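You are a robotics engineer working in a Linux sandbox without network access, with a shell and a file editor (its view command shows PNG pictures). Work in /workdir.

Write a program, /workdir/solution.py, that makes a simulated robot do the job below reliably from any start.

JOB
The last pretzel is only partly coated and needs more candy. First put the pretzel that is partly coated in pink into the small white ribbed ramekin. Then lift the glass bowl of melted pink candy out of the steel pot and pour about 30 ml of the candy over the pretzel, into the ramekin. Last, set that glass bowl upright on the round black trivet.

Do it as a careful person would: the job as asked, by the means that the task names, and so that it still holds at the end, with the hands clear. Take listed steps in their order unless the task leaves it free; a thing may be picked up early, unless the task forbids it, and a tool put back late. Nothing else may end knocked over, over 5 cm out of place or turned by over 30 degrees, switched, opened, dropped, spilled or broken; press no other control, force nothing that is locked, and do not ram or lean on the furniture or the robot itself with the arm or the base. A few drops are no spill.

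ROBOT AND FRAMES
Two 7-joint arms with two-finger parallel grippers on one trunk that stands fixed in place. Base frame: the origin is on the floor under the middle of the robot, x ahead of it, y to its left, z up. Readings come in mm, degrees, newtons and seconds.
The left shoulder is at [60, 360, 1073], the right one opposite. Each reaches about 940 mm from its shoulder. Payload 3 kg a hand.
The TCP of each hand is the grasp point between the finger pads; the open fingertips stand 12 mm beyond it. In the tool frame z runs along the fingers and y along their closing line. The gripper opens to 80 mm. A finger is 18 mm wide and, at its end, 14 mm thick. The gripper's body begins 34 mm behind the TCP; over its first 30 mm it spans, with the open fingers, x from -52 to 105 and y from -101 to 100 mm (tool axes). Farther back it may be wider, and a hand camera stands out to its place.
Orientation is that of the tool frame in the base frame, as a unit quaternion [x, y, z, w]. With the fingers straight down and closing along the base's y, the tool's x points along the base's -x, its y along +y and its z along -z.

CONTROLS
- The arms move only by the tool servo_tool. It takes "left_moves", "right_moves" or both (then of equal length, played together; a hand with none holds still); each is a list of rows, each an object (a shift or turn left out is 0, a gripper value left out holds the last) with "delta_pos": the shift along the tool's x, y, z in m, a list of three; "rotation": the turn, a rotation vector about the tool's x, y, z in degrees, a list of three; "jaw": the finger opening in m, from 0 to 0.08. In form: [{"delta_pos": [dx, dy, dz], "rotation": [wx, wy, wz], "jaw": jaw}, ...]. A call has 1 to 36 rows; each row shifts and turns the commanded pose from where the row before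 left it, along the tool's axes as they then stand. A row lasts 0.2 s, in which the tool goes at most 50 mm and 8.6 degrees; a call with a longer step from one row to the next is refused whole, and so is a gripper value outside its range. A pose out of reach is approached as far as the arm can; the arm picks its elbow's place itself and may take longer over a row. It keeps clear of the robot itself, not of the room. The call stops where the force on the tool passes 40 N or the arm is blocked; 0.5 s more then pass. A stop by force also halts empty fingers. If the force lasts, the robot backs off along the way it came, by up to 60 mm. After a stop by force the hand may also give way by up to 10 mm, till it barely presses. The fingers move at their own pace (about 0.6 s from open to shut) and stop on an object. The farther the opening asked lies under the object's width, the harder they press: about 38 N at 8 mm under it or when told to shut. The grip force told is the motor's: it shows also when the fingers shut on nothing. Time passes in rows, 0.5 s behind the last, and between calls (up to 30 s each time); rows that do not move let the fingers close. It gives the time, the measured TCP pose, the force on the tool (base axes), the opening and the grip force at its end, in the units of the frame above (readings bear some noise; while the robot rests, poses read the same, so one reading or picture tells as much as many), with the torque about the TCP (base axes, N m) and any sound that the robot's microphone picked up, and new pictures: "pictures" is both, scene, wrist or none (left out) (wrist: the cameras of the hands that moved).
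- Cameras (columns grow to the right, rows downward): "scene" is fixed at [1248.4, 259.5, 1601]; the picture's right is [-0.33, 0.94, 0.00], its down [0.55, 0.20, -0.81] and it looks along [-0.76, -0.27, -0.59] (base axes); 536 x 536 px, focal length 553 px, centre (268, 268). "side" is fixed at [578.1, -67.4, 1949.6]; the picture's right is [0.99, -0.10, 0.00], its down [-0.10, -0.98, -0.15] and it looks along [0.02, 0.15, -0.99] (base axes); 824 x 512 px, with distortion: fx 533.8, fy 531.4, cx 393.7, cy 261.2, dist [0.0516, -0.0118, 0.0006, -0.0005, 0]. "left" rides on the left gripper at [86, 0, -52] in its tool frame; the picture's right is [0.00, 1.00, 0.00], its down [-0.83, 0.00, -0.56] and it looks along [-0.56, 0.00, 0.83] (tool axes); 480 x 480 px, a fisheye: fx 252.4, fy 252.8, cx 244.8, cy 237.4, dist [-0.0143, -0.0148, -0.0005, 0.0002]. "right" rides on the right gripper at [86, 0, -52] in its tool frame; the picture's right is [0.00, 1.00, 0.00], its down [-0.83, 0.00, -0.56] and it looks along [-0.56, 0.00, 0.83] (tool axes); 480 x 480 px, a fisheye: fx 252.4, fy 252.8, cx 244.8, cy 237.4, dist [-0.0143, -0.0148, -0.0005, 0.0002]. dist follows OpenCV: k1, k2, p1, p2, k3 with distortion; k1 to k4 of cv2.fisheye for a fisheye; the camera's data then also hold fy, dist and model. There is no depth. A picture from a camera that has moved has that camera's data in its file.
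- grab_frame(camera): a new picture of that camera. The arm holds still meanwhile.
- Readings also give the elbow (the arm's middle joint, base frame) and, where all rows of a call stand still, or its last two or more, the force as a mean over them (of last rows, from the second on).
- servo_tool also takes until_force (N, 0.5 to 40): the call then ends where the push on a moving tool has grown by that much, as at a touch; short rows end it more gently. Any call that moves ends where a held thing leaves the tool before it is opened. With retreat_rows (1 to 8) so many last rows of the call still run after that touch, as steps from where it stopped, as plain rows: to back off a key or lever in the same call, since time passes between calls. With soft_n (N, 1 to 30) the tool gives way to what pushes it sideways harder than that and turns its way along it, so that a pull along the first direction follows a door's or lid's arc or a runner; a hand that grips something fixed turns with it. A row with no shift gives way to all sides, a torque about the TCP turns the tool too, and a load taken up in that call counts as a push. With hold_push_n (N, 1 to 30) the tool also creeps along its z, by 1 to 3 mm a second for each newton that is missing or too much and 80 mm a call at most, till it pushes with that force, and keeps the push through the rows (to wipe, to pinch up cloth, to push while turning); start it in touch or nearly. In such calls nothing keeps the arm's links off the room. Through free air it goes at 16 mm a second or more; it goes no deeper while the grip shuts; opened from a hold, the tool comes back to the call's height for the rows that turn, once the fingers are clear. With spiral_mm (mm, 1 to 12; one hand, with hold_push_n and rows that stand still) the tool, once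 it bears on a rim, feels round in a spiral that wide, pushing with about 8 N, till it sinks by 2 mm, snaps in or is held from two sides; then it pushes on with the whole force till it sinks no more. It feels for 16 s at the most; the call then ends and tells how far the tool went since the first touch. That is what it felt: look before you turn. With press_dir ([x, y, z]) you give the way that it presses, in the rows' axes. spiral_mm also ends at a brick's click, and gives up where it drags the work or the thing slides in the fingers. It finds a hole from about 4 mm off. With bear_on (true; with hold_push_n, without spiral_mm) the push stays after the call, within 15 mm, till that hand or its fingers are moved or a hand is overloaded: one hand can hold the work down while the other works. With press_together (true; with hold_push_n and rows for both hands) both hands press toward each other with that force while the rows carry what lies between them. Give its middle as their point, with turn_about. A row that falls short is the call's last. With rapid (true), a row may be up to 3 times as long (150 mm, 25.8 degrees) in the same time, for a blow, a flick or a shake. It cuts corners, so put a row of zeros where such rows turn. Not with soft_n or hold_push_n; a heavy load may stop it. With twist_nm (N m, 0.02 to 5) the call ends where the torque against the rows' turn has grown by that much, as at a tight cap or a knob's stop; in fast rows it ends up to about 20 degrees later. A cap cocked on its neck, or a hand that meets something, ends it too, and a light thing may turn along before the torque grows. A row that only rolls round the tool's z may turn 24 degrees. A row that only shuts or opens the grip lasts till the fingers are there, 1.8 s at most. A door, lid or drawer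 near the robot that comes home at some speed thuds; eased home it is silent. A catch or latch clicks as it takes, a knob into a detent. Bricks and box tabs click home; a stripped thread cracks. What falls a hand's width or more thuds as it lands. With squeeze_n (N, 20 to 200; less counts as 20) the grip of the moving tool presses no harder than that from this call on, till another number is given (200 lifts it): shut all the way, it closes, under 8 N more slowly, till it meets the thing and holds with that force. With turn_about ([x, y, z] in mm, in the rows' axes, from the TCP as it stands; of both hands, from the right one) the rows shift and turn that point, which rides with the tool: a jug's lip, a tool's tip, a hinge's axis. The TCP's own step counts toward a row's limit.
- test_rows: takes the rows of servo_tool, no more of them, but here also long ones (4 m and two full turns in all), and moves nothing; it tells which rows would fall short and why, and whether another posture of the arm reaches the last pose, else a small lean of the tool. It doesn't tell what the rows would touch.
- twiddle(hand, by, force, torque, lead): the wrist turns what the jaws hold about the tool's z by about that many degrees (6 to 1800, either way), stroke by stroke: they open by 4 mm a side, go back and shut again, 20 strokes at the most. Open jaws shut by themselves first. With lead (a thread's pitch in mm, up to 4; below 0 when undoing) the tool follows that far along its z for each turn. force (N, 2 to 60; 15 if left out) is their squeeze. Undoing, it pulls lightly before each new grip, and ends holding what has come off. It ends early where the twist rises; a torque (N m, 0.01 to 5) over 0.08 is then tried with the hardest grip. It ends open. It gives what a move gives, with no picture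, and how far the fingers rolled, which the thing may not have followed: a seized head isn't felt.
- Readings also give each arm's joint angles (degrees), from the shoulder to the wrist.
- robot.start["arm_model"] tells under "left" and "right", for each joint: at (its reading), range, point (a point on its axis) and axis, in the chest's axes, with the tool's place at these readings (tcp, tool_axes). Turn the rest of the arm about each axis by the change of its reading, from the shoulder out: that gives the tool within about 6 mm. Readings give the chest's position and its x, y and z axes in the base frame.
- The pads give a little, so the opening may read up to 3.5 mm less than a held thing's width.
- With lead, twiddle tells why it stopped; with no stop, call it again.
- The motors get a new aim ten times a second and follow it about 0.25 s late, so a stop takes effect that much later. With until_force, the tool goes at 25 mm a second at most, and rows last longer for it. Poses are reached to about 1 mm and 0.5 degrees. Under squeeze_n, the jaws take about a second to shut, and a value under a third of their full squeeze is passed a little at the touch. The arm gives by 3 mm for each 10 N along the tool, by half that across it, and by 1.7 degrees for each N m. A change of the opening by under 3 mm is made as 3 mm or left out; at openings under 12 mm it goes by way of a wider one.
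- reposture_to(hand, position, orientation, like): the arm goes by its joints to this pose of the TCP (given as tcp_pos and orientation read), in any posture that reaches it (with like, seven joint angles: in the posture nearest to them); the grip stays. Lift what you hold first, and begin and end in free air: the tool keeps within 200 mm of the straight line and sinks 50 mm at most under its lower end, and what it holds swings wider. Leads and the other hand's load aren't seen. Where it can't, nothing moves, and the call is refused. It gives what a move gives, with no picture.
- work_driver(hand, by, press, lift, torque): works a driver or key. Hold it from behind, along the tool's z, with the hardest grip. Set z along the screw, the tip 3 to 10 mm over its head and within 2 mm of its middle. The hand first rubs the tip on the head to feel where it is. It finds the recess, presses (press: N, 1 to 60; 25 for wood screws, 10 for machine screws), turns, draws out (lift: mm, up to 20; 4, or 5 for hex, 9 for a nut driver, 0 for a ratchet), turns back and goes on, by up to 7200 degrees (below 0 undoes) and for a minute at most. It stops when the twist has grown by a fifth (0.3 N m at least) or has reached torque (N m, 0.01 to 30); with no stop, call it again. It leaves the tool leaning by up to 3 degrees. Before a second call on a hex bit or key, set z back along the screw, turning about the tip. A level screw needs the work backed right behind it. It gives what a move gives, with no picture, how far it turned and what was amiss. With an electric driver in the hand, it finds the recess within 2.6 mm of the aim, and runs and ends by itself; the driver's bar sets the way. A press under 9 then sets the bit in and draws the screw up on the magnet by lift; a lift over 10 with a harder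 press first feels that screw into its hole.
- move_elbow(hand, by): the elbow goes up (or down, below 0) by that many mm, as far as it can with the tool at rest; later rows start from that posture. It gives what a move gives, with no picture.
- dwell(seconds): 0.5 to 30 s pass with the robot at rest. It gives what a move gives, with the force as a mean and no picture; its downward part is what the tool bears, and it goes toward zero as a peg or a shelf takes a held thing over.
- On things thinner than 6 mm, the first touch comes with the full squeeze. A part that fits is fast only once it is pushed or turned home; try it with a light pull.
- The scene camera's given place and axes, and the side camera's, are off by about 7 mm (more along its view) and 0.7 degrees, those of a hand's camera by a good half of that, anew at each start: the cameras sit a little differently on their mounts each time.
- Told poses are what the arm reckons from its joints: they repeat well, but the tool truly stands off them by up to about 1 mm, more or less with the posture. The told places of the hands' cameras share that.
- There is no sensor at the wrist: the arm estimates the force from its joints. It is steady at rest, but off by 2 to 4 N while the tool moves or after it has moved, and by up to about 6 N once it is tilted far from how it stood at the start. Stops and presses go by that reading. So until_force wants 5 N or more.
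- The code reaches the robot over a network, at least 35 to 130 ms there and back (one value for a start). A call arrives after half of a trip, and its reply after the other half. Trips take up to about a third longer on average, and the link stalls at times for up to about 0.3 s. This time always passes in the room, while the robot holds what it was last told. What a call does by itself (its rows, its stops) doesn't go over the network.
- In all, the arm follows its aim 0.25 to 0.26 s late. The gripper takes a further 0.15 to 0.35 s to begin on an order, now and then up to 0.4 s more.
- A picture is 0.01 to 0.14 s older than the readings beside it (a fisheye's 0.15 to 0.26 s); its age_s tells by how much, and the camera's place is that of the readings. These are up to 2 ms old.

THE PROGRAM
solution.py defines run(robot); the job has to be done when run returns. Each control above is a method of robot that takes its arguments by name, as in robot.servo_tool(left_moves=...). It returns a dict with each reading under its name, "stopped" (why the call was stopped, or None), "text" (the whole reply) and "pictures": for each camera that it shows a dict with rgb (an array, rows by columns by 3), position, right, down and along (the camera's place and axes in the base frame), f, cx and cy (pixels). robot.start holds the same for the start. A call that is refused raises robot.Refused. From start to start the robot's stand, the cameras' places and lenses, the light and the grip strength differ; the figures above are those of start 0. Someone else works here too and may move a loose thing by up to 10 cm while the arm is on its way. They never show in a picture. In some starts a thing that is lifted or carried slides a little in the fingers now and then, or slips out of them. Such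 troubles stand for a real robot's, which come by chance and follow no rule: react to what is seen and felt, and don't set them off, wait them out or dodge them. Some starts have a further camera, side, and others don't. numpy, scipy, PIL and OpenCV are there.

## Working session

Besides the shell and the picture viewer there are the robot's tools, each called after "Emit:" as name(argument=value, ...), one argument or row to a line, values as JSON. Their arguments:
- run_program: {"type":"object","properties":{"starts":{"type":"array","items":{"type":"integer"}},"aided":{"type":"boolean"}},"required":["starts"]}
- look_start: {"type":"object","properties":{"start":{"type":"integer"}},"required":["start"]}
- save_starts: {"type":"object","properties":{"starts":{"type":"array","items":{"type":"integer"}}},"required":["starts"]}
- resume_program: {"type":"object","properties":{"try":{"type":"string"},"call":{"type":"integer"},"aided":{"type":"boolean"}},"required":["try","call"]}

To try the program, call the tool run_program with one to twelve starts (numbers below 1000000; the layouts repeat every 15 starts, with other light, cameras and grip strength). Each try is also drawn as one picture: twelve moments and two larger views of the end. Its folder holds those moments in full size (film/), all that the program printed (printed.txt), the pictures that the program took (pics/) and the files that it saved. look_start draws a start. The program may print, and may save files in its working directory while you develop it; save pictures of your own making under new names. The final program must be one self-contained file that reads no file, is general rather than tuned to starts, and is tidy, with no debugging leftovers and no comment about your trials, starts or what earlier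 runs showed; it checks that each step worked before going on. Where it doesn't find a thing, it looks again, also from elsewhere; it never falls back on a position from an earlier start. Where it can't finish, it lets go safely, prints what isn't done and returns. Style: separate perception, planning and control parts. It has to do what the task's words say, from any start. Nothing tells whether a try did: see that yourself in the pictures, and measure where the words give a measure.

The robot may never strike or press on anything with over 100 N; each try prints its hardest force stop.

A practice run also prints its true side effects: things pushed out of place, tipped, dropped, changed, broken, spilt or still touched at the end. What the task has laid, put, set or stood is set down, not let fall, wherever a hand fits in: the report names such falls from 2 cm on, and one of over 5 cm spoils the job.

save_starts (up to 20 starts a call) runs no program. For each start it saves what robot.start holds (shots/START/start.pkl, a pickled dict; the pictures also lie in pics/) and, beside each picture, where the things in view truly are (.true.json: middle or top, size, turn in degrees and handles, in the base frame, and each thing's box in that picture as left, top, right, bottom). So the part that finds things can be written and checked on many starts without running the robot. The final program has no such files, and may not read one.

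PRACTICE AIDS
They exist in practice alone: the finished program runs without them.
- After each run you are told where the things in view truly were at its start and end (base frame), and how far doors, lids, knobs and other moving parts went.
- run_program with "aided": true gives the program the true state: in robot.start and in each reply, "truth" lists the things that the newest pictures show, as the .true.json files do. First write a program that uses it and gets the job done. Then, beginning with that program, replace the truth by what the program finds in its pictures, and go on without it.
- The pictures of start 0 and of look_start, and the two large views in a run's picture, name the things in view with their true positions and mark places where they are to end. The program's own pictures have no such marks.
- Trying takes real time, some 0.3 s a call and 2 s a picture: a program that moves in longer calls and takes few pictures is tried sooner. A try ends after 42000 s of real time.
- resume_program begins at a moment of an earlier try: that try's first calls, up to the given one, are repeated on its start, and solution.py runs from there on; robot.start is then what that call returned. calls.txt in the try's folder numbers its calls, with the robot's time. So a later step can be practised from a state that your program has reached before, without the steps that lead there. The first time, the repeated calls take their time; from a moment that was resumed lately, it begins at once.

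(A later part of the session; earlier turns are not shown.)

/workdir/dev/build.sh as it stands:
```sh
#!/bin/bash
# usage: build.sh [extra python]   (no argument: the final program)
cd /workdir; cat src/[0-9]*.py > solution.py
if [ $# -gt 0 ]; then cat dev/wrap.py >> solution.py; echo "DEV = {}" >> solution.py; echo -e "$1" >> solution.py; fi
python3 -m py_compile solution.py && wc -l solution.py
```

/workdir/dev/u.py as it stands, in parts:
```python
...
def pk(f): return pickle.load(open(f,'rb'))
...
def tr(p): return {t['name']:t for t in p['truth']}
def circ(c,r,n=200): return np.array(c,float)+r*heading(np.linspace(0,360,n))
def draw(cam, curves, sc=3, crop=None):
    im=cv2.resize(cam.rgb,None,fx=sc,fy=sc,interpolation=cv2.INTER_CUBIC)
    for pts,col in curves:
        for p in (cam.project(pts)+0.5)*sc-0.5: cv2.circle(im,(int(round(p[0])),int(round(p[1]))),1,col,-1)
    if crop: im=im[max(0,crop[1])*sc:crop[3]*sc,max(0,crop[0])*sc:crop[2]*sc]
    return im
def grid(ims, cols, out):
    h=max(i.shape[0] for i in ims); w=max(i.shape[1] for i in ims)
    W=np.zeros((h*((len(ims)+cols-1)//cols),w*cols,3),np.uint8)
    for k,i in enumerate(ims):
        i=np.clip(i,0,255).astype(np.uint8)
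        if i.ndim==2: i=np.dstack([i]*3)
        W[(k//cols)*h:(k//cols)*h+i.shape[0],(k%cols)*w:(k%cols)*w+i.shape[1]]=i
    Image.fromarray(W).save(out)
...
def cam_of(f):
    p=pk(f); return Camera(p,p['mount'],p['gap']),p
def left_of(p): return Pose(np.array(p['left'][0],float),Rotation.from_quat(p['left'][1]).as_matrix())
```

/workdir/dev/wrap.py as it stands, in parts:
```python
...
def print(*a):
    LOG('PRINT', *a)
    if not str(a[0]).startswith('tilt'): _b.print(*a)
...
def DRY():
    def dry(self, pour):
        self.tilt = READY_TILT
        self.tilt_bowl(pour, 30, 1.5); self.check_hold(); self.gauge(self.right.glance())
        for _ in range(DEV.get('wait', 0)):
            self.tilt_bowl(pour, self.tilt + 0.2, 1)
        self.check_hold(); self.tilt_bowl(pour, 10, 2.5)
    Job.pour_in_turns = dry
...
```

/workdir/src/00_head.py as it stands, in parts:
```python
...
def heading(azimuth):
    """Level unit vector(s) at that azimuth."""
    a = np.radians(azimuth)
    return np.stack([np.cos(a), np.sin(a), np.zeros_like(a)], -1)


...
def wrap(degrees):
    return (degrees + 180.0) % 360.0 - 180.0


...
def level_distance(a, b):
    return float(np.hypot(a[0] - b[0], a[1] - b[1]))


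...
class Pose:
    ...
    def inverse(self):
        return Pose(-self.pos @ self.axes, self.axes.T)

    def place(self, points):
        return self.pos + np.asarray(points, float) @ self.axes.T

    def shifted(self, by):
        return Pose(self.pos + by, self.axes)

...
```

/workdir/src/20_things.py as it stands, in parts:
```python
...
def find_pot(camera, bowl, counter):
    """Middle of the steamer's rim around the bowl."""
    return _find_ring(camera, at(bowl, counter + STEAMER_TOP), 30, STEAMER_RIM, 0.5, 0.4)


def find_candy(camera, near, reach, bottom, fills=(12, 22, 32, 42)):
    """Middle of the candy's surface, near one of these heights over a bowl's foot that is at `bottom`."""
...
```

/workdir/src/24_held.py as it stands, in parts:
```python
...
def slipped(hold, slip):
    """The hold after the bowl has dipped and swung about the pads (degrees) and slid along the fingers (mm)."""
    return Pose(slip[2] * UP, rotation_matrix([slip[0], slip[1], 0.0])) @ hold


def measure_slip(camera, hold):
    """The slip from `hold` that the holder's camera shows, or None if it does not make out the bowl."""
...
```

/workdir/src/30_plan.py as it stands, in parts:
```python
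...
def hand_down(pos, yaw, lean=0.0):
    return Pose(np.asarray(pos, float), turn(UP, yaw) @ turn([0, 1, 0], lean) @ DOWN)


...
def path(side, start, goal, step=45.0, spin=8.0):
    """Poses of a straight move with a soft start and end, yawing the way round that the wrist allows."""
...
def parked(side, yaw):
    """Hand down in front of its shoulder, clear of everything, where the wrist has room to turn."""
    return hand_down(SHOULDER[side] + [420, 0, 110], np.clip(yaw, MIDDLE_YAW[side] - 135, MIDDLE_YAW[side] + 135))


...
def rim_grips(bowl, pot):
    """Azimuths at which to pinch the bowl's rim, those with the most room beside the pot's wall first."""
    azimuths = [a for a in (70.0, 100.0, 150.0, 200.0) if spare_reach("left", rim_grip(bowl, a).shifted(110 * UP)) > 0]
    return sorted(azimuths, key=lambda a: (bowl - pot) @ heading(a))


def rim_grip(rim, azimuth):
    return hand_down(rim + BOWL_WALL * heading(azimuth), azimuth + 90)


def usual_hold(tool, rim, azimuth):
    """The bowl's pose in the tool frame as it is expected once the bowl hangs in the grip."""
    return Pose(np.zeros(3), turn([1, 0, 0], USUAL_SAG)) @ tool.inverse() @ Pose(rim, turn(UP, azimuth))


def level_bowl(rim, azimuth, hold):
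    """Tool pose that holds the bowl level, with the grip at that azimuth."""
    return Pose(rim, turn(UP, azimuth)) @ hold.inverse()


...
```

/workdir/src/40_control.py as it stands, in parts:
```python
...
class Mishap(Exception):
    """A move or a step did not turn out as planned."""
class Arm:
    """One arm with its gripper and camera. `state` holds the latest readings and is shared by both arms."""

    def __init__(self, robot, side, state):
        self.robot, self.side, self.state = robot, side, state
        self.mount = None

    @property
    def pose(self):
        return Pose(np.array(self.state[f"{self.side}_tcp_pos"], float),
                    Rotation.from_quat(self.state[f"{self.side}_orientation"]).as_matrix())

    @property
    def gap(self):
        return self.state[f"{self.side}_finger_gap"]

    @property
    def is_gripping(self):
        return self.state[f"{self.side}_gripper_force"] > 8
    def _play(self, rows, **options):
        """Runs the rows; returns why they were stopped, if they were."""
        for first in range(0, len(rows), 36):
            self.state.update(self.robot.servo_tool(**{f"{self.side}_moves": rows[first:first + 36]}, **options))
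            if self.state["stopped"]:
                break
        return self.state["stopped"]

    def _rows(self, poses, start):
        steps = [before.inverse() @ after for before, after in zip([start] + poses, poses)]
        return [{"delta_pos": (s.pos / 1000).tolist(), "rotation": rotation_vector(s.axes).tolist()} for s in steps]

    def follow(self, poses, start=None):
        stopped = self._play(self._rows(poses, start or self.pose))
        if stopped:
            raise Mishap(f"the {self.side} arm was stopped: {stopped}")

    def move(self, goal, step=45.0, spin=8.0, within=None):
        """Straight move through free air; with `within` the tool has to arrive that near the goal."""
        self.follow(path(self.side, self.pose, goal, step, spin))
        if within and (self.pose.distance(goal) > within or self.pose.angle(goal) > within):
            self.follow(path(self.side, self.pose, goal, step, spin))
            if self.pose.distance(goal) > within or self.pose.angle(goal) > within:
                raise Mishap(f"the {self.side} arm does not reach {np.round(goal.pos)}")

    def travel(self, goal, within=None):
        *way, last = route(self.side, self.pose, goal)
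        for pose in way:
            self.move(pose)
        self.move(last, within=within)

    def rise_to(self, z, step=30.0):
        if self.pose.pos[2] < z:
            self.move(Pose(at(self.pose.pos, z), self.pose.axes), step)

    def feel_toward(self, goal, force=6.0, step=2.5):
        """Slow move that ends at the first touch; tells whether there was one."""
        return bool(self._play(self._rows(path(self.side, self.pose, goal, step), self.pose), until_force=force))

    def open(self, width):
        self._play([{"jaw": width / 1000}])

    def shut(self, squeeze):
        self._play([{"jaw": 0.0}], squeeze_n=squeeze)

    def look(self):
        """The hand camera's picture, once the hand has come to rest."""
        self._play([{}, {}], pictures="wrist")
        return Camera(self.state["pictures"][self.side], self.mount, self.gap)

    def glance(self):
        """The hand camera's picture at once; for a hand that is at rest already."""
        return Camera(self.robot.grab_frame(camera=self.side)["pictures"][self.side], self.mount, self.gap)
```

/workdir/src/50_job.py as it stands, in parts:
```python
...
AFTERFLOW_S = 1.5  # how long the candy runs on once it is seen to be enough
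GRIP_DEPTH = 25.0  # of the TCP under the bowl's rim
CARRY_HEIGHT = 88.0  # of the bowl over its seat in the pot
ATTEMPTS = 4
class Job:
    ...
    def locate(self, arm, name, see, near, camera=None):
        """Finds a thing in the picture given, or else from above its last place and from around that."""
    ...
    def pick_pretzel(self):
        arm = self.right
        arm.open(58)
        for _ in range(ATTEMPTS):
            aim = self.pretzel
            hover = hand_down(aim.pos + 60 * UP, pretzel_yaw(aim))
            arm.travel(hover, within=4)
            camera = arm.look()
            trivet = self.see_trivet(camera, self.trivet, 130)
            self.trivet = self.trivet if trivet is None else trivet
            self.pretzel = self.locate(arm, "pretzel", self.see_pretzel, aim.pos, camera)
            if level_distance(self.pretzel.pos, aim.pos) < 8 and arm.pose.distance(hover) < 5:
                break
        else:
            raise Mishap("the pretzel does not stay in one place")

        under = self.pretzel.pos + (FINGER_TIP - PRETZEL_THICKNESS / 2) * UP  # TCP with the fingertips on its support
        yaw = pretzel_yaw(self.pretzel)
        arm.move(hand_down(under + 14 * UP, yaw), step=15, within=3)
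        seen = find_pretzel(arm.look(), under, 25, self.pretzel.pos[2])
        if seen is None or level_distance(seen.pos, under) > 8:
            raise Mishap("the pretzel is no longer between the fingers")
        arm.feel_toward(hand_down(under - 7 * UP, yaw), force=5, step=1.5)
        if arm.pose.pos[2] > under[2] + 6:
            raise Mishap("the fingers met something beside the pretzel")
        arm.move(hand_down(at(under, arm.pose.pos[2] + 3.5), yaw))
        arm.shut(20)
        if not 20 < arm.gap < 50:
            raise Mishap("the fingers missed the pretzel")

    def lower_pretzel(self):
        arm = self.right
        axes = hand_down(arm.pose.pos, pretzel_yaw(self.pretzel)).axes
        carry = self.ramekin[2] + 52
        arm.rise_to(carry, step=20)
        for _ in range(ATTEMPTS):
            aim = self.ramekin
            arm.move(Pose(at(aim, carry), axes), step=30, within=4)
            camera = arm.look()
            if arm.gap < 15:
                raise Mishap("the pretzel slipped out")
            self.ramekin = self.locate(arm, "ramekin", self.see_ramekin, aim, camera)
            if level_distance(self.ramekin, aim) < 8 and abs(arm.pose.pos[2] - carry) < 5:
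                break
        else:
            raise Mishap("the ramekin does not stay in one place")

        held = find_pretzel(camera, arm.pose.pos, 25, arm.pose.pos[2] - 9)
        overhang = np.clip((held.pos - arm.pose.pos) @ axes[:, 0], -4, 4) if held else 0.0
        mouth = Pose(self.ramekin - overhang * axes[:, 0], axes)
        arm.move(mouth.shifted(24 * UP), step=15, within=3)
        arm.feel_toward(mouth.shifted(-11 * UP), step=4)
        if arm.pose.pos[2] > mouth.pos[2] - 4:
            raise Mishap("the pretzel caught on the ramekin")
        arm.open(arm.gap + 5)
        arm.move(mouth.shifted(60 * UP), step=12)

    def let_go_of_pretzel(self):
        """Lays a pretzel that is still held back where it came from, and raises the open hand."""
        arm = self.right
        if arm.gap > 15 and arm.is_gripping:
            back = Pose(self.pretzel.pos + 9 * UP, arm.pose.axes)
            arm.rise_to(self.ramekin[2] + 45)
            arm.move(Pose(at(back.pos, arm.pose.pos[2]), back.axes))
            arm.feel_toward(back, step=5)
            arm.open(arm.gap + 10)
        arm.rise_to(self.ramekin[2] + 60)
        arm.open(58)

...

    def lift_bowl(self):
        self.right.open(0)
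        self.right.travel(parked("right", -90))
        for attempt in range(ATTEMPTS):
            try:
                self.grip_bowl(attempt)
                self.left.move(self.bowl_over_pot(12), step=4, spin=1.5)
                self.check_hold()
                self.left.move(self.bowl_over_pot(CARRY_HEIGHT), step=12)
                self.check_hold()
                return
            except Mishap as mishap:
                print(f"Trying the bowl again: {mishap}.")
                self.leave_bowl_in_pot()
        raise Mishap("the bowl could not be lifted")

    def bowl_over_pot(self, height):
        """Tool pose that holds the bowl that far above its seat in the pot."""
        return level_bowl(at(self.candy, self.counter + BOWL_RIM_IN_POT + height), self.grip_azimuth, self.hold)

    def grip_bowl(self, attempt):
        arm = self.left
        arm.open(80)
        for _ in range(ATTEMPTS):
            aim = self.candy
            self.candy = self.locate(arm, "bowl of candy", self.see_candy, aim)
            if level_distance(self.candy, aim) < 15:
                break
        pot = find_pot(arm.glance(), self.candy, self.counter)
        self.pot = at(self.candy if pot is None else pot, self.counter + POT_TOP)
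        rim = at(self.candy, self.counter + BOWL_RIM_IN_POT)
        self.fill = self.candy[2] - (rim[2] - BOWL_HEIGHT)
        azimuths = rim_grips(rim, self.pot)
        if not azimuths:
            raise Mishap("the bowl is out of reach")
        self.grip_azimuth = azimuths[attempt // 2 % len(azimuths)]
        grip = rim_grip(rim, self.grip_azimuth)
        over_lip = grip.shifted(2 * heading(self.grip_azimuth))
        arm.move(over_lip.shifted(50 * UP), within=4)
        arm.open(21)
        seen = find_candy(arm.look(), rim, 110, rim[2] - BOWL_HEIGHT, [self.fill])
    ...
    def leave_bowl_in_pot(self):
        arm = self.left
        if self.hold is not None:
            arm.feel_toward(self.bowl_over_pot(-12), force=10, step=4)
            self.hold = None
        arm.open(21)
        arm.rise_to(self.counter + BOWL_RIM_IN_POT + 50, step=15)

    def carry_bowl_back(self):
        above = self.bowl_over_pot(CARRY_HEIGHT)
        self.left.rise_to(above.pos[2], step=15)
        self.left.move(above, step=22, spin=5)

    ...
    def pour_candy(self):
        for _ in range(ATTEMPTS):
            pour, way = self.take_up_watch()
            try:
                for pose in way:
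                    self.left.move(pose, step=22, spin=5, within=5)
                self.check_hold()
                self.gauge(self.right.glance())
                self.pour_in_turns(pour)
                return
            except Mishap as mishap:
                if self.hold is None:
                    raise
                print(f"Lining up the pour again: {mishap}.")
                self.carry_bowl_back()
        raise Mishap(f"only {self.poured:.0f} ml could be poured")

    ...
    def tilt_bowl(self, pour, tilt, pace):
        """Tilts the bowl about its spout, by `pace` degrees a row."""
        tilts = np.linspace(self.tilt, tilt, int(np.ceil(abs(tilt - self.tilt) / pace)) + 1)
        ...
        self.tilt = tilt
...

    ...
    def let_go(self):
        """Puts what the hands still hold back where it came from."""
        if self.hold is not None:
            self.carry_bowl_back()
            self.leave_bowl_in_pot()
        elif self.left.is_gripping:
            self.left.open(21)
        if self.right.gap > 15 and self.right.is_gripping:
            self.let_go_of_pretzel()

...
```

Emit:
resume_program(
  try="runs/014_start24",
  call=23,
)

```text
start 24: the program ran to its end; ended at 78 s after 16 calls; force stops 0; side effects: dipped is still touched; picture: runs/016_start24/film.png
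truly, at the start (base frame, mm): pink dipped pretzel middle [660.0, -209.0, 937.0], turned -90.0 degrees; ramekin middle [750.0, -60.0, 938.0], turned -90.0 degrees; glass dipping bowl middle [690.0, 277.0, 1038.0], turned -90.0 degrees; trivet middle [660.0, -210.0, 924.0], turned -90.0 degrees; steamer insert middle [699.0, 280.0, 1025.0], turned -79.0 degrees; small glass bowl middle [668.0, 105.0, 934.0], turned -90.0 degrees; steel pot middle [698.0, 280.0, 988.0], turned -80.0 degrees; ribbed spoon middle [681.0, 20.0, 923.0], turned -6.0 degrees; parchment sheet middle [741.0, 26.0, 917.0], its own corners [[589.0, 300.0, 915.0], [596.0, -271.0, 926.0], [890.0, -192.0, 945.0], [894.0, 300.0, 915.0]], 99% lying open; parchment box lid middle [883.0, -237.0, 956.0], turned to -0.0 degrees (shut 0.0, open 150.0); parchment paper box middle [883.0, -237.0, 935.0], turned -143.0 degrees; kitchen towel middle [739.0, 395.0, 917.0], its own corners [[573.0, 566.0, 917.0], [619.0, 198.0, 917.0], [903.0, 224.0, 917.0], [865.0, 588.0, 917.0]], 100% lying open
truly, at the end (base frame, mm): pink dipped pretzel middle [658.0, -209.0, 937.0], turned -91.0 degrees; ramekin middle [750.0, -60.0, 938.0], turned -90.0 degrees; glass dipping bowl middle [690.0, 277.0, 1038.0], turned -90.0 degrees; trivet middle [660.0, -210.0, 924.0], turned -90.0 degrees; steamer insert middle [699.0, 280.0, 1025.0], turned -79.0 degrees; parchment box lid middle [883.0, -237.0, 956.0], turned to -0.0 degrees (shut 0.0, open 150.0); parchment paper box middle [883.0, -237.0, 935.0], turned -143.0 degrees; ribbed spoon middle [681.0, 20.0, 923.0], turned -6.0 degrees; parchment sheet middle [741.0, 26.0, 918.0], its own corners [[589.0, 300.0, 915.0], [596.0, -271.0, 926.0], [888.0, -188.0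, 953.0], [894.0, 300.0, 915.0]], 99% lying open; steel pot middle [698.0, 280.0, 988.0], turned -80.0 degrees; fourth island drawer middle [783.0, -422.0, 778.0], slid to 0.0 (shut 0.0, open 420.0); small glass bowl middle [668.0, 105.0, 934.0], turned -90.0 degrees; dial middle [920.0, -430.0, 963.0], turned to 0.0 degrees (shut 0.0, open 355.0); kitchen timer middle [920.0, -430.0, 932.0], turned -105.0 degrees; third island drawer middle [783.0, 69.0, 778.0], slid to 0.0 (shut 0.0, open 420.0); kitchen towel middle [739.0, 395.0, 917.0], its own corners [[573.0, 566.0, 917.0], [619.0, 198.0, 917.0], [903.0, 224.0, 917.0], [865.0, 588.0, 917.0]], 100% lying open
truly, parts that move: parchment box lid turns from 0 (shut) to 150 (open) degrees: -0 at the start, -0 to -0 on the way, -0 at the end; dial turns from 0 (shut) to 355 (open) degrees: 0 at the start, 0 to 0 on the way, 0 at the end; fourth island drawer slides from 0 (shut) to 420 (open) mm: 0 at the start, 0 to 0 on the way, 0 at the end; third island drawer slides from 0 (shut) to 420 (open) mm: 0 at the start, 0 to 0 on the way, 0 at the end
[(35, 35.2, 0.1), (34, 34.2, 1.4), (33, 33.6, 0.7), (32.5, 32.8, 1.3), (32, 32.6, 2.2), (31.5, 32.4, 3.0), (31, 31.8, 6.2), (30.5, 31.6, 7.8)]
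```

```bash
cd /workdir && cat > /tmp/a.py <<'E'
exec(open('/workdir/dev/u.py').read())
for r in ('014_start28','014_start25'):
  for f in sorted(glob.glob('runs/%s/k_*_left.pkl'%r))[4:14]:
    p=pk(f); T=tr(p)
    print(f[-12:-9],p['t'],*['%s %s y%.0f t%d'%(n[:5],np.int_(T[n]['centre']).tolist(),T[n]['yaw'],T[n]['tilt']) for n in ('glass dipping bowl','steamer insert','steel pot') if n in T])
E
python3 /tmp/a.py; cat > solution.py <<'E'
def run(robot):
    for k in range(5):
        r=robot.grab_frame(camera='left'); T={t['name']:t for t in r['truth']}
        print(*['%s %s y%.0f t%d'%(n[:5],T[n]['centre'],T[n]['yaw'],T[n]['tilt']) for n in ('glass dipping bowl','steamer insert','steel pot') if n in T])
        robot.dwell(seconds=6)
E
```

```text
042 94.8 glass [640, 277, 1038] y-90 t0 steam [649, 280, 1025] y-79 t0 steel [648, 280, 988] y-80 t0
043 94.8 glass [640, 277, 1038] y-90 t0 steam [649, 280, 1025] y-79 t0 steel [648, 280, 988] y-80 t0
046 99.8 glass [640, 277, 1038] y-90 t0 steam [649, 280, 1025] y-79 t0 steel [648, 280, 988] y-80 t0
052 111.0 glass [641, 276, 1049] y-90 t0 steam [649, 280, 1025] y-79 t0 steel [648, 279, 988] y-80 t0
060 123.5 glass [652, 285, 1038] y-95 t0 steam [656, 282, 1025] y-85 t0 steel [656, 282, 988] y-85 t0
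061 123.5 glass [652, 285, 1038] y-95 t0 steam [657, 282, 1025] y-85 t0 steel [656, 282, 988] y-86 t0
064 128.4 glass [656, 285, 1038] y-98 t0 steam [661, 282, 1025] y-88 t0 steel [660, 282, 988] y-88 t0
070 139.9 glass [652, 283, 1050] y-108 t0 steam [664, 282, 1025] y-92 t0 steel [665, 280, 988] y-92 t0
072 143.3 glass [652, 283, 1129] y-108 t1 steam [664, 282, 1025] y-93 t0 steel [666, 281, 988] y-92 t0
078 156.1 glass [753, 15, 1026] y-34 t15 steam [664, 283, 1025] y-93 t0 steel [666, 281, 988] y-93 t0
056 119.7 glass [590, 277, 1038] y-90 t0 steam [599, 280, 1025] y-79 t0 steel [598, 280, 988] y-80 t0
057 119.7 glass [590, 277, 1038] y-90 t0 steam [599, 280, 1025] y-79 t0 steel [598, 280, 988] y-80 t0
060 124.7 glass [590, 277, 1038] y-90 t0 steam [599, 280, 1025] y-79 t0 steel [598, 280, 988] y-80 t0
066 135.8 glass [589, 277, 1046] y-90 t2 steam [599, 280, 1025] y-79 t0 steel [598, 279, 988] y-79 t0
074 149.6 glass [595, 283, 1038] y-89 t0 steam [598, 272, 1024] y-79 t0 steel [598, 272, 988] y-79 t0
075 149.6 glass [595, 283, 1038] y-89 t0 steam [598, 272, 1025] y-79 t0 steel [597, 272, 988] y-79 t0
078 156.9 glass [595, 281, 1038] y-89 t0 steam [598, 270, 1025] y-79 t0 steel [598, 270, 988] y-79 t0
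084 167.9 glass [595, 280, 1050] y-90 t1 steam [599, 270, 1025] y-79 t0 steel [599, 269, 988] y-79 t0
086 171.4 glass [595, 280, 1127] y-90 t1 steam [599, 270, 1025] y-79 t0 steel [599, 269, 988] y-79 t0
092 183.5 glass [704, 13, 1018] y-148 t15 steam [599, 270, 1025] y-79 t0 steel [599, 269, 988] y-79 t0
```

Emit:
resume_program(
  try="runs/014_start28",
  call=53,
  aided=true,
)

```text
start 28: the program ran to its end; ended at 146 s after 10 calls; force stops 0; side effects: pot was pushed out of place; steamer was pushed out of place; picture: runs/017_start28/film.png
truly, at the start (base frame, mm): pink dipped pretzel middle [610.0, -209.0, 937.0], turned -90.0 degrees; ramekin middle [700.0, -60.0, 938.0], turned -90.0 degrees; glass dipping bowl middle [640.0, 277.0, 1038.0], turned -90.0 degrees; trivet middle [610.0, -210.0, 924.0], turned -90.0 degrees; steamer insert middle [649.0, 280.0, 1025.0], turned -79.0 degrees; steel pot middle [648.0, 280.0, 988.0], turned -80.0 degrees; small glass bowl middle [618.0, 105.0, 934.0], turned -90.0 degrees; parchment box lid middle [833.0, -237.0, 956.0], turned to -0.0 degrees (shut 0.0, open 150.0); kitchen towel middle [689.0, 395.0, 917.0], its own corners [[523.0, 566.0, 917.0], [569.0, 198.0, 917.0], [853.0, 224.0, 917.0], [815.0, 588.0, 917.0]], 100% lying open; kitchen scale middle [635.0, -565.0, 924.0], turned -90.0 degrees; ribbed spoon middle [631.0, 20.0, 923.0], turned -6.0 degrees; parchment paper box middle [833.0, -237.0, 935.0], turned -143.0 degrees; parchment sheet middle [691.0, 26.0, 917.0], its own corners [[539.0, 300.0, 915.0], [546.0, -271.0, 926.0], [840.0, -191.0, 947.0], [844.0, 300.0, 915.0]], 99% lying open; kitchen scale tare button middle [549.0, -620.0, 934.0], slid to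 -0.0 (shut 0.0, open 2.0); dial middle [870.0, -430.0, 963.0], turned to 0.0 degrees (shut 0.0, open 355.0)
truly, at the end (base frame, mm): pink dipped pretzel middle [700.0, -59.0, 928.0], turned -88.0 degrees; ramekin middle [700.0, -60.0, 938.0], turned -90.0 degrees; glass dipping bowl middle [661.0, 319.0, 1038.0], turned -125.0 degrees; trivet middle [610.0, -210.0, 924.0], turned -90.0 degrees; steamer insert middle [673.0, 320.0, 1024.0], turned -115.0 degrees; steel pot middle [673.0, 320.0, 988.0], turned -115.0 degrees; kitchen towel middle [689.0, 395.0, 917.0], its own corners [[523.0, 566.0, 917.0], [570.0, 198.0, 917.0], [853.0, 224.0, 917.0], [815.0, 588.0, 917.0]], 100% lying open; small glass bowl middle [618.0, 105.0, 934.0], turned -90.0 degrees; plain pretzel middle [911.0, 412.0, 946.0], turned 18.0 degrees; plain pretzel middle [902.0, 453.0, 955.0], turned 24.0 degrees; plain pretzel middle [912.0, 403.0, 942.0], turned -61.0 degrees; plain pretzel middle [903.0, 449.0, 949.0], turned -25.0 degrees; plain pretzel middle [924.0, 357.0, 945.0], turned -155.0 degrees; plain pretzel middle [917.0, 396.0, 938.0], turned -129.0 degrees; plain pretzel middle [901.0, 447.0, 938.0], turned -57.0 degrees; plain pretzel middle [923.0, 370.0, 937.0], turned 142.0 degrees
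truly, parts that move: parchment box lid turns from 0 (shut) to 150 (open) degrees: -0 at the start, -0 to -0 on the way, -0 at the end; kitchen scale tare button slides from 0 (shut) to 2 (open) mm: -0 at the start, -0 to -0 on the way, -0 at the end; dial turns from 0 (shut) to 355 (open) degrees: 0 at the start, 0 to 0 on the way, 0 at the end; fourth island drawer slides from 0 (shut) to 420 (open) mm: 0 at the start, 0 to 0 on the way, 0 at the end; third island drawer slides from 0 (shut) to 420 (open) mm: 0 at the start, 0 to 0 on the way, 0 at the end
glass [637.0, 274.0, 1039.0] y-89 t0 steam [647.0, 281.0, 1025.0] y-79 t0 steel [646.0, 281.0, 988.0] y-79 t0
glass [640.0, 285.0, 1038.0] y-95 t0 steam [650.0, 292.0, 1025.0] y-85 t0 steel [650.0, 292.0, 988.0] y-85 t0
glass [645.0, 296.0, 1038.0] y-102 t0 steam [656.0, 300.0, 1024.0] y-92 t0 steel [655.0, 300.0, 988.0] y-92 t0
glass [650.0, 303.0, 1038.0] y-109 t0 steam [661.0, 307.0, 1025.0] y-99 t0 steel [661.0, 307.0, 988.0] y-99 t0
glass [655.0, 311.0, 1038.0] y-117 t0 steam [667.0, 313.0, 1025.0] y-107 t0 steel [666.0, 313.0, 988.0] y-107 t0
```

```bash
cd /workdir && cat > /tmp/a.py <<'E'
exec(open('/workdir/dev/u.py').read())
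for r in sorted(glob.glob('runs/014_*')):
  s=r[-2:]+': '
  for f in sorted(glob.glob(r+'/k_*_left.pkl')):
    cam,p=cam_of(f)
    if p['hold'] is None: continue
    T=tr(p); hold=Pose(*p['hold']); L=left_of(p)
    true=L.inverse().place(T['glass dipping bowl']['centre']); nom=hold.place([0,0,-38])
    t0=time.time(); sl=measure_slip(cam,hold); dt=time.time()-t0
    est=slipped(hold,sl).place([0,0,-38]) if sl is not None else nom*np.nan
    s+='\n   %s g%.1f nomerr %s esterr %s slip %s'%(f[-12:-9],p['gap'],(true-nom).round().astype(int).tolist(),(true-est).round().astype(int).tolist(),None if sl is None else sl.round(1).tolist())
  print(s)
print(dt)
E
python3 /tmp/a.py
```

```text
23: 
   052 g5.5 nomerr [-1, 1, -2] esterr [-4, 3, -14] slip [4.0, 7.0, 7.0]
   054 g5.5 nomerr [0, 1, -2] esterr [0, 1, -3] slip [-0.1, -0.2, 0.9]
   060 g5.5 nomerr [0, 1, -2] esterr [1, 0, 0] slip [-1.4, -1.7, -0.0]
   063 g5.5 nomerr [-1, 1, 0] esterr [1, 0, 1] slip [-1.6, -4.3, 0.7]
   075 g5.5 nomerr [-1, 1, 0] esterr [0, 0, 1] slip [-2.1, -3.9, 1.5]
   083 g5.5 nomerr [-1, 1, 0] esterr [0, 1, -2] slip [1.3, -3.3, 1.1]
   086 g5.5 nomerr [-1, 2, 0] esterr [1, 2, -2] slip [1.6, -4.0, 0.1]
24: 
   052 g5.6 nomerr [0, 1, -3] esterr [-6, 4, -20] slip [6.6, 11.9, 10.6]
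   054 g5.6 nomerr [0, 1, -3] esterr [0, 0, -3] slip [-0.7, 0.4, 1.4]
   060 g5.6 nomerr [-1, 1, -2] esterr [0, 1, -1] slip [-1.1, -1.4, -0.0]
   063 g5.6 nomerr [-1, 1, -3] esterr [1, 0, 1] slip [-2.3, -2.9, -1.2]
   075 g5.6 nomerr [-1, 1, -3] esterr [0, 0, 1] slip [-2.7, -2.6, -0.9]
   083 g5.6 nomerr [-1, 1, -3] esterr [-1, 1, -4] slip [0.5, -0.3, 0.8]
   086 g5.6 nomerr [-1, 1, -2] esterr [-1, 1, -4] slip [0.5, 0.0, 1.1]
25: 
   066 g5.8 nomerr [0, 1, 0] esterr [-4, 5, -15] slip [6.6, 8.3, 8.0]
   084 g4.4 nomerr [-3, 0, -1] esterr [-8, 4, -11] slip [6.3, 8.6, 3.9]
   086 g4.8 nomerr [-2, 0, 0] esterr [-2, 1, 2] slip [1.6, -1.0, -3.3]
   092 g6.3 nomerr [-3, -2, 8] esterr [-1, 2, 3] slip [7.0, -3.1, -2.7]
   095 g6.3 nomerr [-4, -2, 7] esterr [-1, 0, 5] slip [4.6, -4.7, -3.3]
   107 g6.1 nomerr [-3, -2, 8] esterr [-1, 0, 6] slip [4.3, -4.4, -3.0]
   115 g6.3 nomerr [-2, -2, 7] esterr [0, 3, 2] slip [8.3, -3.3, -3.6]
   118 g6.3 nomerr [-2, -2, 7] esterr [-1, 3, 2] slip [8.0, -3.1, -3.4]
26: 
   052 g5.5 nomerr [0, 0, -2] esterr [-5, 3, -17] slip [5.6, 9.5, 9.9]
   054 g5.5 nomerr [0, 1, -1] esterr [-1, 0, -5] slip [-0.3, 2.3, 4.6]
   060 g5.5 nomerr [-1, 0, -2] esterr [0, 0, -2] slip [-0.3, -1.1, 1.2]
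   063 g5.5 nomerr [-1, 0, -1] esterr [0, 0, 1] slip [-1.8, -2.5, -0.1]
   075 g5.5 nomerr [0, 0, -2] esterr [1, -1, 1] slip [-2.4, -2.2, 0.5]
   083 g5.5 nomerr [-1, -1, -1] esterr [0, 0, -4] slip [1.2, -0.3, 1.4]
   086 g5.5 nomerr [0, 0, -1] esterr [0, 0, -4] slip [0.3, 0.3, 2.6]
27: 
   052 g5.4 nomerr [-1, 1, -3] esterr [-6, 5, -18] slip [7.6, 9.8, 7.2]
   054 g5.7 nomerr [0, 1, -2] esterr [0, 1, -2] slip [1.7, -0.6, -1.3]
   060 g5.7 nomerr [1, 0, -1] esterr [1, 1, 0] slip [0.7, -1.7, -1.7]
   063 g5.7 nomerr [0, 1, -1] esterr [2, 0, 3] slip [-1.0, -3.8, -3.5]
   075 g5.7 nomerr [0, 1, -2] esterr [1, 0, 3] slip [-2.0, -2.9, -2.3]
   083 g5.7 nomerr [0, 1, -2] esterr [1, 2, -3] slip [1.3, -0.4, -0.7]
   086 g5.7 nomerr [1, 1, -2] esterr [1, 1, -3] slip [1.3, -0.7, -1.0]
28: 
   052 g5.5 nomerr [0, 1, 1] esterr [-4, 5, -14] slip [6.8, 8.9, 7.8]
   070 g5.5 nomerr [0, 1, -1] esterr [-6, 4, -18] slip [6.6, 11.3, 10.4]
   072 g5.5 nomerr [0, 1, -1] esterr [0, 2, -2] slip [1.0, -0.5, 0.5]
   078 g5.8 nomerr [0, 0, 1] esterr [1, 1, 0] slip [0.3, -1.7, -0.0]
   081 g5.8 nomerr [-1, 1, 0] esterr [1, 0, 3] slip [-1.3, -3.6, -1.6]
   093 g5.8 nomerr [-1, 1, 0] esterr [1, 0, 3] slip [-1.3, -3.6, -1.6]
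   101 g5.5 nomerr [0, 1, 0] esterr [0, 2, -2] slip [1.3, -1.0, 0.4]
   104 g5.5 nomerr [0, 1, 0] esterr [1, 2, -1] slip [1.6, -1.6, -0.5]
29: 
   052 g5.4 nomerr [0, 2, -1] esterr [-5, 6, -15] slip [6.7, 9.8, 7.8]
   054 g5.4 nomerr [0, 2, 0] esterr [1, 2, 0] slip [0.3, -1.3, -1.3]
   060 g5.6 nomerr [-1, 1, -1] esterr [0, 1, 1] slip [0.1, -2.4, -2.1]
   063 g5.6 nomerr [0, 2, 0] esterr [1, 1, 4] slip [-2.0, -3.1, -1.8]
   075 g5.6 nomerr [-1, 2, -2] esterr [0, 1, 3] slip [-2.0, -3.0, -2.3]
   083 g5.6 nomerr [0, 2, 0] esterr [1, 2, 0] slip [1.0, -1.6, -1.6]
   086 g5.6 nomerr [0, 1, 0] esterr [1, 2, 0] slip [1.6, -1.9, -2.2]
30: 
   052 g7.4 nomerr [1, -1, 7] esterr [3, 2, 4] slip [5.6, -5.0, -3.3]
   054 g8.0 nomerr [1, -2, 10] esterr [1, 3, -1] slip [9.5, -1.3, -0.2]
   060 g8.6 nomerr [-2, -3, 11] esterr [0, 2, 2] slip [9.3, -3.7, -2.0]
   063 g9.0 nomerr [-13, -3, 7] esterr [-10, -3, 14] slip [0.2, -7.2, -7.6]
   075 g9.0 nomerr [-12, -3, 6] esterr [-9, -2, 14] slip [0.9, -7.5, -8.2]
   083 g9.3 nomerr [-2, -4, 13] esterr [-1, 3, -1] slip [13.3, -1.6, -0.6]
   086 g7.7 nomerr [-1, -2, 9] esterr [0, 2, -1] slip [8.0, -1.1, 1.2]
0.12101030349731445
```

```bash
cd /workdir && cat > /tmp/a.py <<'E'
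exec(open('/workdir/dev/u.py').read())
ims=[]
for r,a,b in (('014_start30','064_right','063_left'),('014_start29','064_right','063_left')):
    cam,p=cam_of('runs/%s/k_%s.pkl'%(r,a)); B=left_of(p)@Pose(*p['hold'])
    ims.append(draw(cam,[(B.place(circ([0,0,0],72,60)),(0,255,0))],2,(100,0,400,260)))
    cam,p=cam_of('runs/%s/k_%s.pkl'%(r,b)); B=left_of(p)@Pose(*p['hold'])
    ims.append(draw(cam,[(B.place(circ([0,0,-2.5],64.3,120)),(0,255,0)),(B.place(circ([0,0,-71],62,60)),(0,255,255))],2,(200,130,480,420)))
grid(ims,2,'v/a.png')
E
python3 /tmp/a.py
```

```text
(no output)
```

View /workdir/v/a.png

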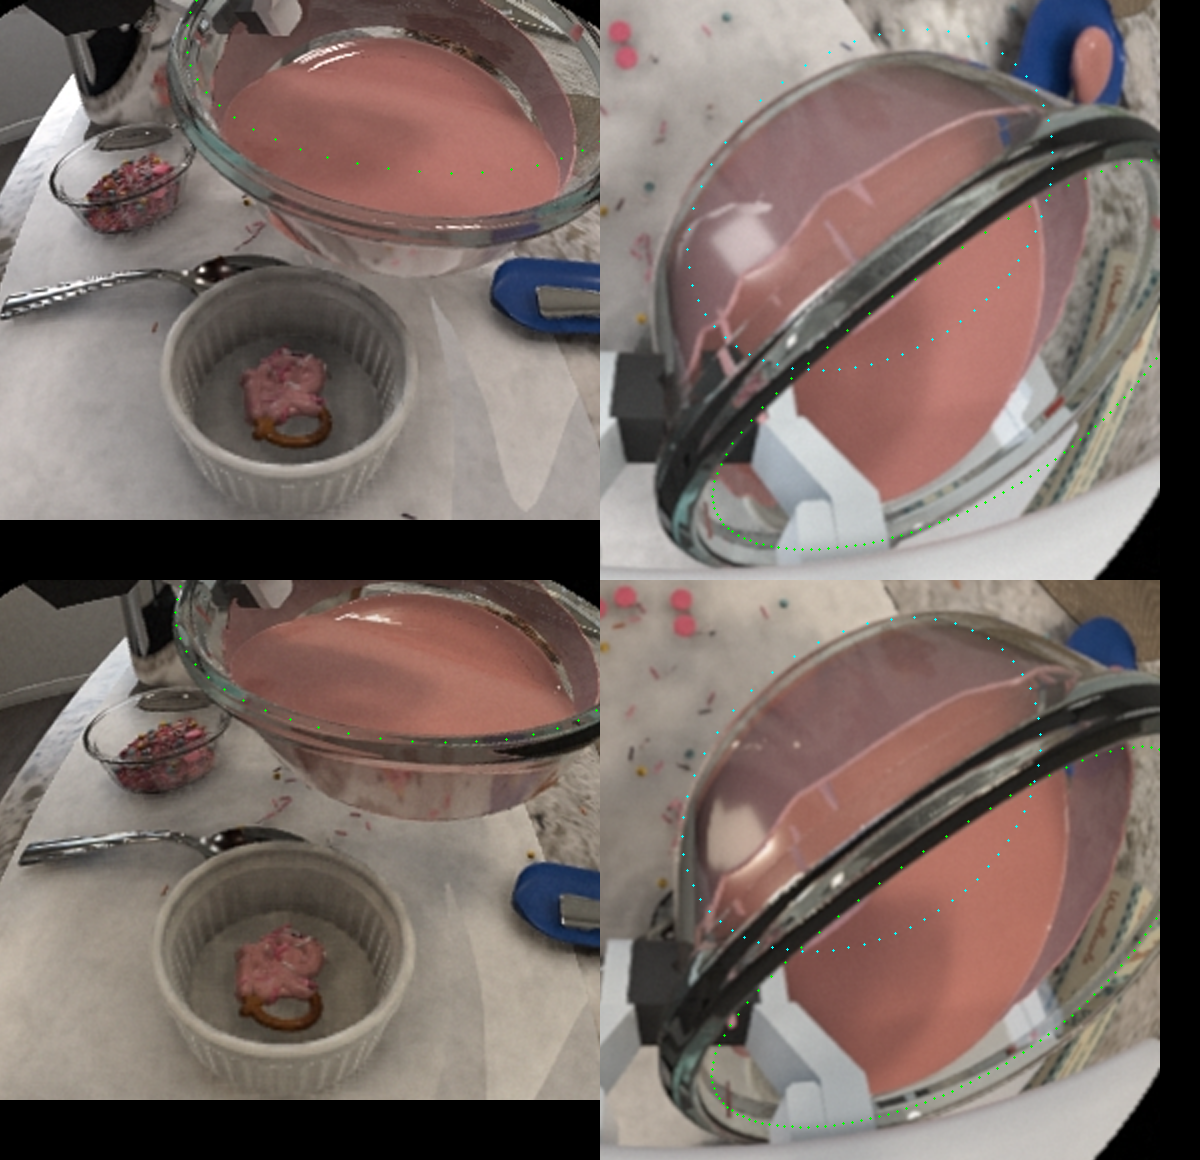

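```bash
cd /workdir && grep -h "^JOB" -A1 runs/014_*/log.txt | tr -d '\n' | sed 's/JOB/\n/g' | sed 's/\[[^]]*\]//g' | awk '{printf "%s %s; ", $1, $2}'; python3 - <<'E'
def sub(f,a,b,n=1):
    s=open(f).read(); assert s.count(a)>=1,(f,a); s=s.replace(a,b) if n==0 else s.replace(a,b,n); open(f,'w').write(s)
f='src/40_control.py'
sub(f,'''    @property
    def is_gripping(self):
        return self.state[f"{self.side}_gripper_force"] > 8
''','''    @property
    def squeeze(self):
        return self.state[f"{self.side}_gripper_force"]
''')
sub(f,'''    def follow(self, poses, start=None):
        stopped = self._play(self._rows(poses, start or self.pose))
''','''    def follow(self, poses, start=None, width=None):
        rows = self._rows(poses, start or self.pose)
        if width is not None:
            rows[0]["jaw"] = width / 1000
        stopped = self._play(rows)
''')
sub(f,'''    def move(self, goal, step=45.0, spin=8.0, within=None):
        """Straight move through free air; with `within` the tool has to arrive that near the goal."""
        self.follow(path(self.side, self.pose, goal, step, spin))
''','''    def move(self, goal, step=45.0, spin=8.0, within=None, width=None):
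        """Straight move through free air, opening to `width`; the tool has to arrive `within` that of the goal."""
        self.follow(path(self.side, self.pose, goal, step, spin), width=width)
''')
sub(f,'''    def shut(self, squeeze):
        self._play([{"jaw": 0.0}], squeeze_n=squeeze)
''','''    def shut(self):
        self._play([{"jaw": 0.0}], squeeze_n=200)

    def pinch(self, widest, narrowest):
        """Closes in the smallest steps that the jaws make, till they press lightly; tells whether they do."""
        for width in np.arange(widest, narrowest, -3.05):
            self._play([{"jaw": width / 1000}], squeeze_n=20)
            if self.squeeze > 4:
                return True
        return False
''')
f='src/50_job.py'
sub(f,'''        arm.move(hand_down(at(under, arm.pose.pos[2] + 3.5), yaw))
        arm.shut(20)
        if not 20 < arm.gap < 50:
''','''        arm.move(hand_down(at(under, arm.pose.pos[2] + 1.8), yaw))
        if not arm.pinch(43, 20):
''')
sub(f,'''            if arm.gap < 15:
''','''            if arm.squeeze < 1:
''')
sub(f,'arm.open(arm.gap + 5)','arm.open(arm.gap + 4)')
sub(f,'mouth.shifted(-11 * UP)','mouth.shifted(-12 * UP)')
sub(f,'arm.pose.pos[2] - 9)','arm.pose.pos[2] - 10)')
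sub(f,'if arm.gap > 15 and arm.is_gripping:','if arm.gap > 15 and arm.squeeze > 1:')
sub(f,'elif self.left.is_gripping:','elif self.left.squeeze > 1:')
sub(f,'self.right.gap > 15 and self.right.is_gripping:','self.right.gap > 15 and self.right.squeeze > 1:')
s=open(f).read()
a=s.index('    def lift_bowl(self):'); b=s.index('    def carry_bowl_back(self):')
s=s[:a]+'''    def lift_bowl(self):
        self.right.open(0)
        self.right.travel(parked("right", -90))
        self.find_bowl()
        for attempt in range(ATTEMPTS + 1):
            try:
                if attempt >= 2:
                    self.find_bowl(attempt - 2)
                self.grip_bowl()
                self.left.move(self.bowl_over_pot(10), step=4, spin=1.5)
                self.left.move(self.bowl_over_pot(CARRY_HEIGHT), step=12)
                self.check_hold()
                return
            except Mishap as mishap:
                print(f"Trying the bowl again: {mishap}.")
                self.leave_bowl_in_pot()
        raise Mishap("the bowl could not be lifted")

    def rim_in_pot(self):
        return at(self.candy, self.counter + BOWL_RIM_IN_POT)

    def bowl_over_pot(self, height):
        """Tool pose that holds the bowl that far above its seat in the pot."""
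        return level_bowl(self.rim_in_pot() + height * UP, self.grip_azimuth, self.hold)

    def find_bowl(self, choice=0):
        """Looks at bowl and pot from above and chooses where to grip the rim."""
        for _ in range(ATTEMPTS):
            aim = self.candy
            self.candy = self.locate(self.left, "bowl of candy", self.see_candy, aim)
            if level_distance(self.candy, aim) < 25:
                break
        pot = find_pot(self.left.glance(), self.candy, self.counter)
        self.pot = at(self.candy if pot is None else pot, self.counter + POT_TOP)
        self.fill = self.candy[2] - (self.rim_in_pot()[2] - BOWL_HEIGHT)
        azimuths = rim_grips(self.rim_in_pot(), self.pot)
        if not azimuths:
            raise Mishap("the bowl is out of reach")
        self.grip_azimuth = azimuths[choice % len(azimuths)]

    def grip_bowl(self):
        """Passes the rim's thick lip with the fingers well apart, then slides them down the wall and shuts them."""
        arm = self.left
        for _ in range(ATTEMPTS):
            aim = self.rim_in_pot()
            arm.move(rim_grip(aim, self.grip_azimuth).shifted(50 * UP), width=32)
            seen = find_candy(arm.look(), aim, 110, aim[2] - BOWL_HEIGHT, [self.fill])
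            if seen is not None and level_distance(seen, aim) < 25:
                break
            self.find_bowl()
        else:
            raise Mishap("the bowl does not stay in one place")
        self.candy = seen
        rim = self.rim_in_pot()
        grip = rim_grip(rim, self.grip_azimuth)
        over_lip = grip.shifted(3 * heading(self.grip_azimuth))
        arm.move(over_lip.shifted(20 * UP), step=20, within=3)
        arm.feel_toward(over_lip.shifted(-13 * UP), step=5)
        if arm.pose.pos[2] > rim[2] - 6:
            raise Mishap("the fingers did not get down over the rim")
        arm.move(Pose(at(grip.pos, arm.pose.pos[2] + 1), grip.axes), width=12.5)
        arm.feel_toward(grip.shifted(-grip_depth(self.fill) * UP), force=8, step=3)
        arm.shut()
        if not (1.5 < arm.gap < 9 and arm.pose.pos[2] < rim[2] - 14):
            raise Mishap("the fingers are not on the bowl's wall")
        self.hold = usual_hold(arm.pose, rim, self.grip_azimuth)

    def has_bowl(self):
        return self.hold is not None and self.left.gap > 1.5

    def check_hold(self):
        self.left.look()
        if not self.has_bowl():
            raise Mishap("the bowl slipped out")

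    def leave_bowl_in_pot(self):
        arm = self.left
        if self.has_bowl():
            arm.feel_toward(self.bowl_over_pot(-15), force=10, step=4)
        self.hold = None
        if arm.pose.pos[2] < self.rim_in_pot()[2] + 20:
            arm.open(18)
            arm.rise_to(self.rim_in_pot()[2] + 30, step=15)

'''+s[b:]
s=s.replace('''                if self.hold is None:
                    raise''','''                if not self.has_bowl():
                    raise''').replace('''            if self.hold is not None:
                self.tilt_bowl''','''            if self.has_bowl():
                self.tilt_bowl''').replace('''        if self.hold is not None:
            self.carry_bowl_back()''','''        if self.has_bowl():
            self.carry_bowl_back()''').replace("GRIP_DEPTH = 25.0  # of the TCP under the bowl's rim\n","")
open(f,'w').write(s)
sub('src/30_plan.py','''def usual_hold(''','''def grip_depth(fill):
    """How far under the rim to grip: deep, but with the fingertips out of the candy."""
    return np.clip(BOWL_HEIGHT - fill - FINGER_TIP - 6, 18, 27)


def usual_hold(''')
sub('dev/wrap.py','''        for _ in range(DEV.get('wait', 0)):
            self.tilt_bowl(pour, self.tilt + 0.2, 1)
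        self.check_hold();''','''        self.tilt_bowl(pour, 39, 1.5); self.left.robot.dwell(seconds=DEV.get('wait', 1))
        self.check_hold(); self.right.glance();''')
E
dev/build.sh "DRY(); DEV['wait']=10"
```

```text
 ; 915.8272920204229 23.14004001311514; 914.5573019761994 23.284356881555368; 915.8362105410386 25.21085408554518; 915.8832687916945 22.668339650298094; 915.3054683005242 23.70002243346289; 916.4630761999379 21.801655798383763; 916.3385872245134 23.625752154470092; 916.1966827610324 23.859801226545642; 1358 solution.py
```

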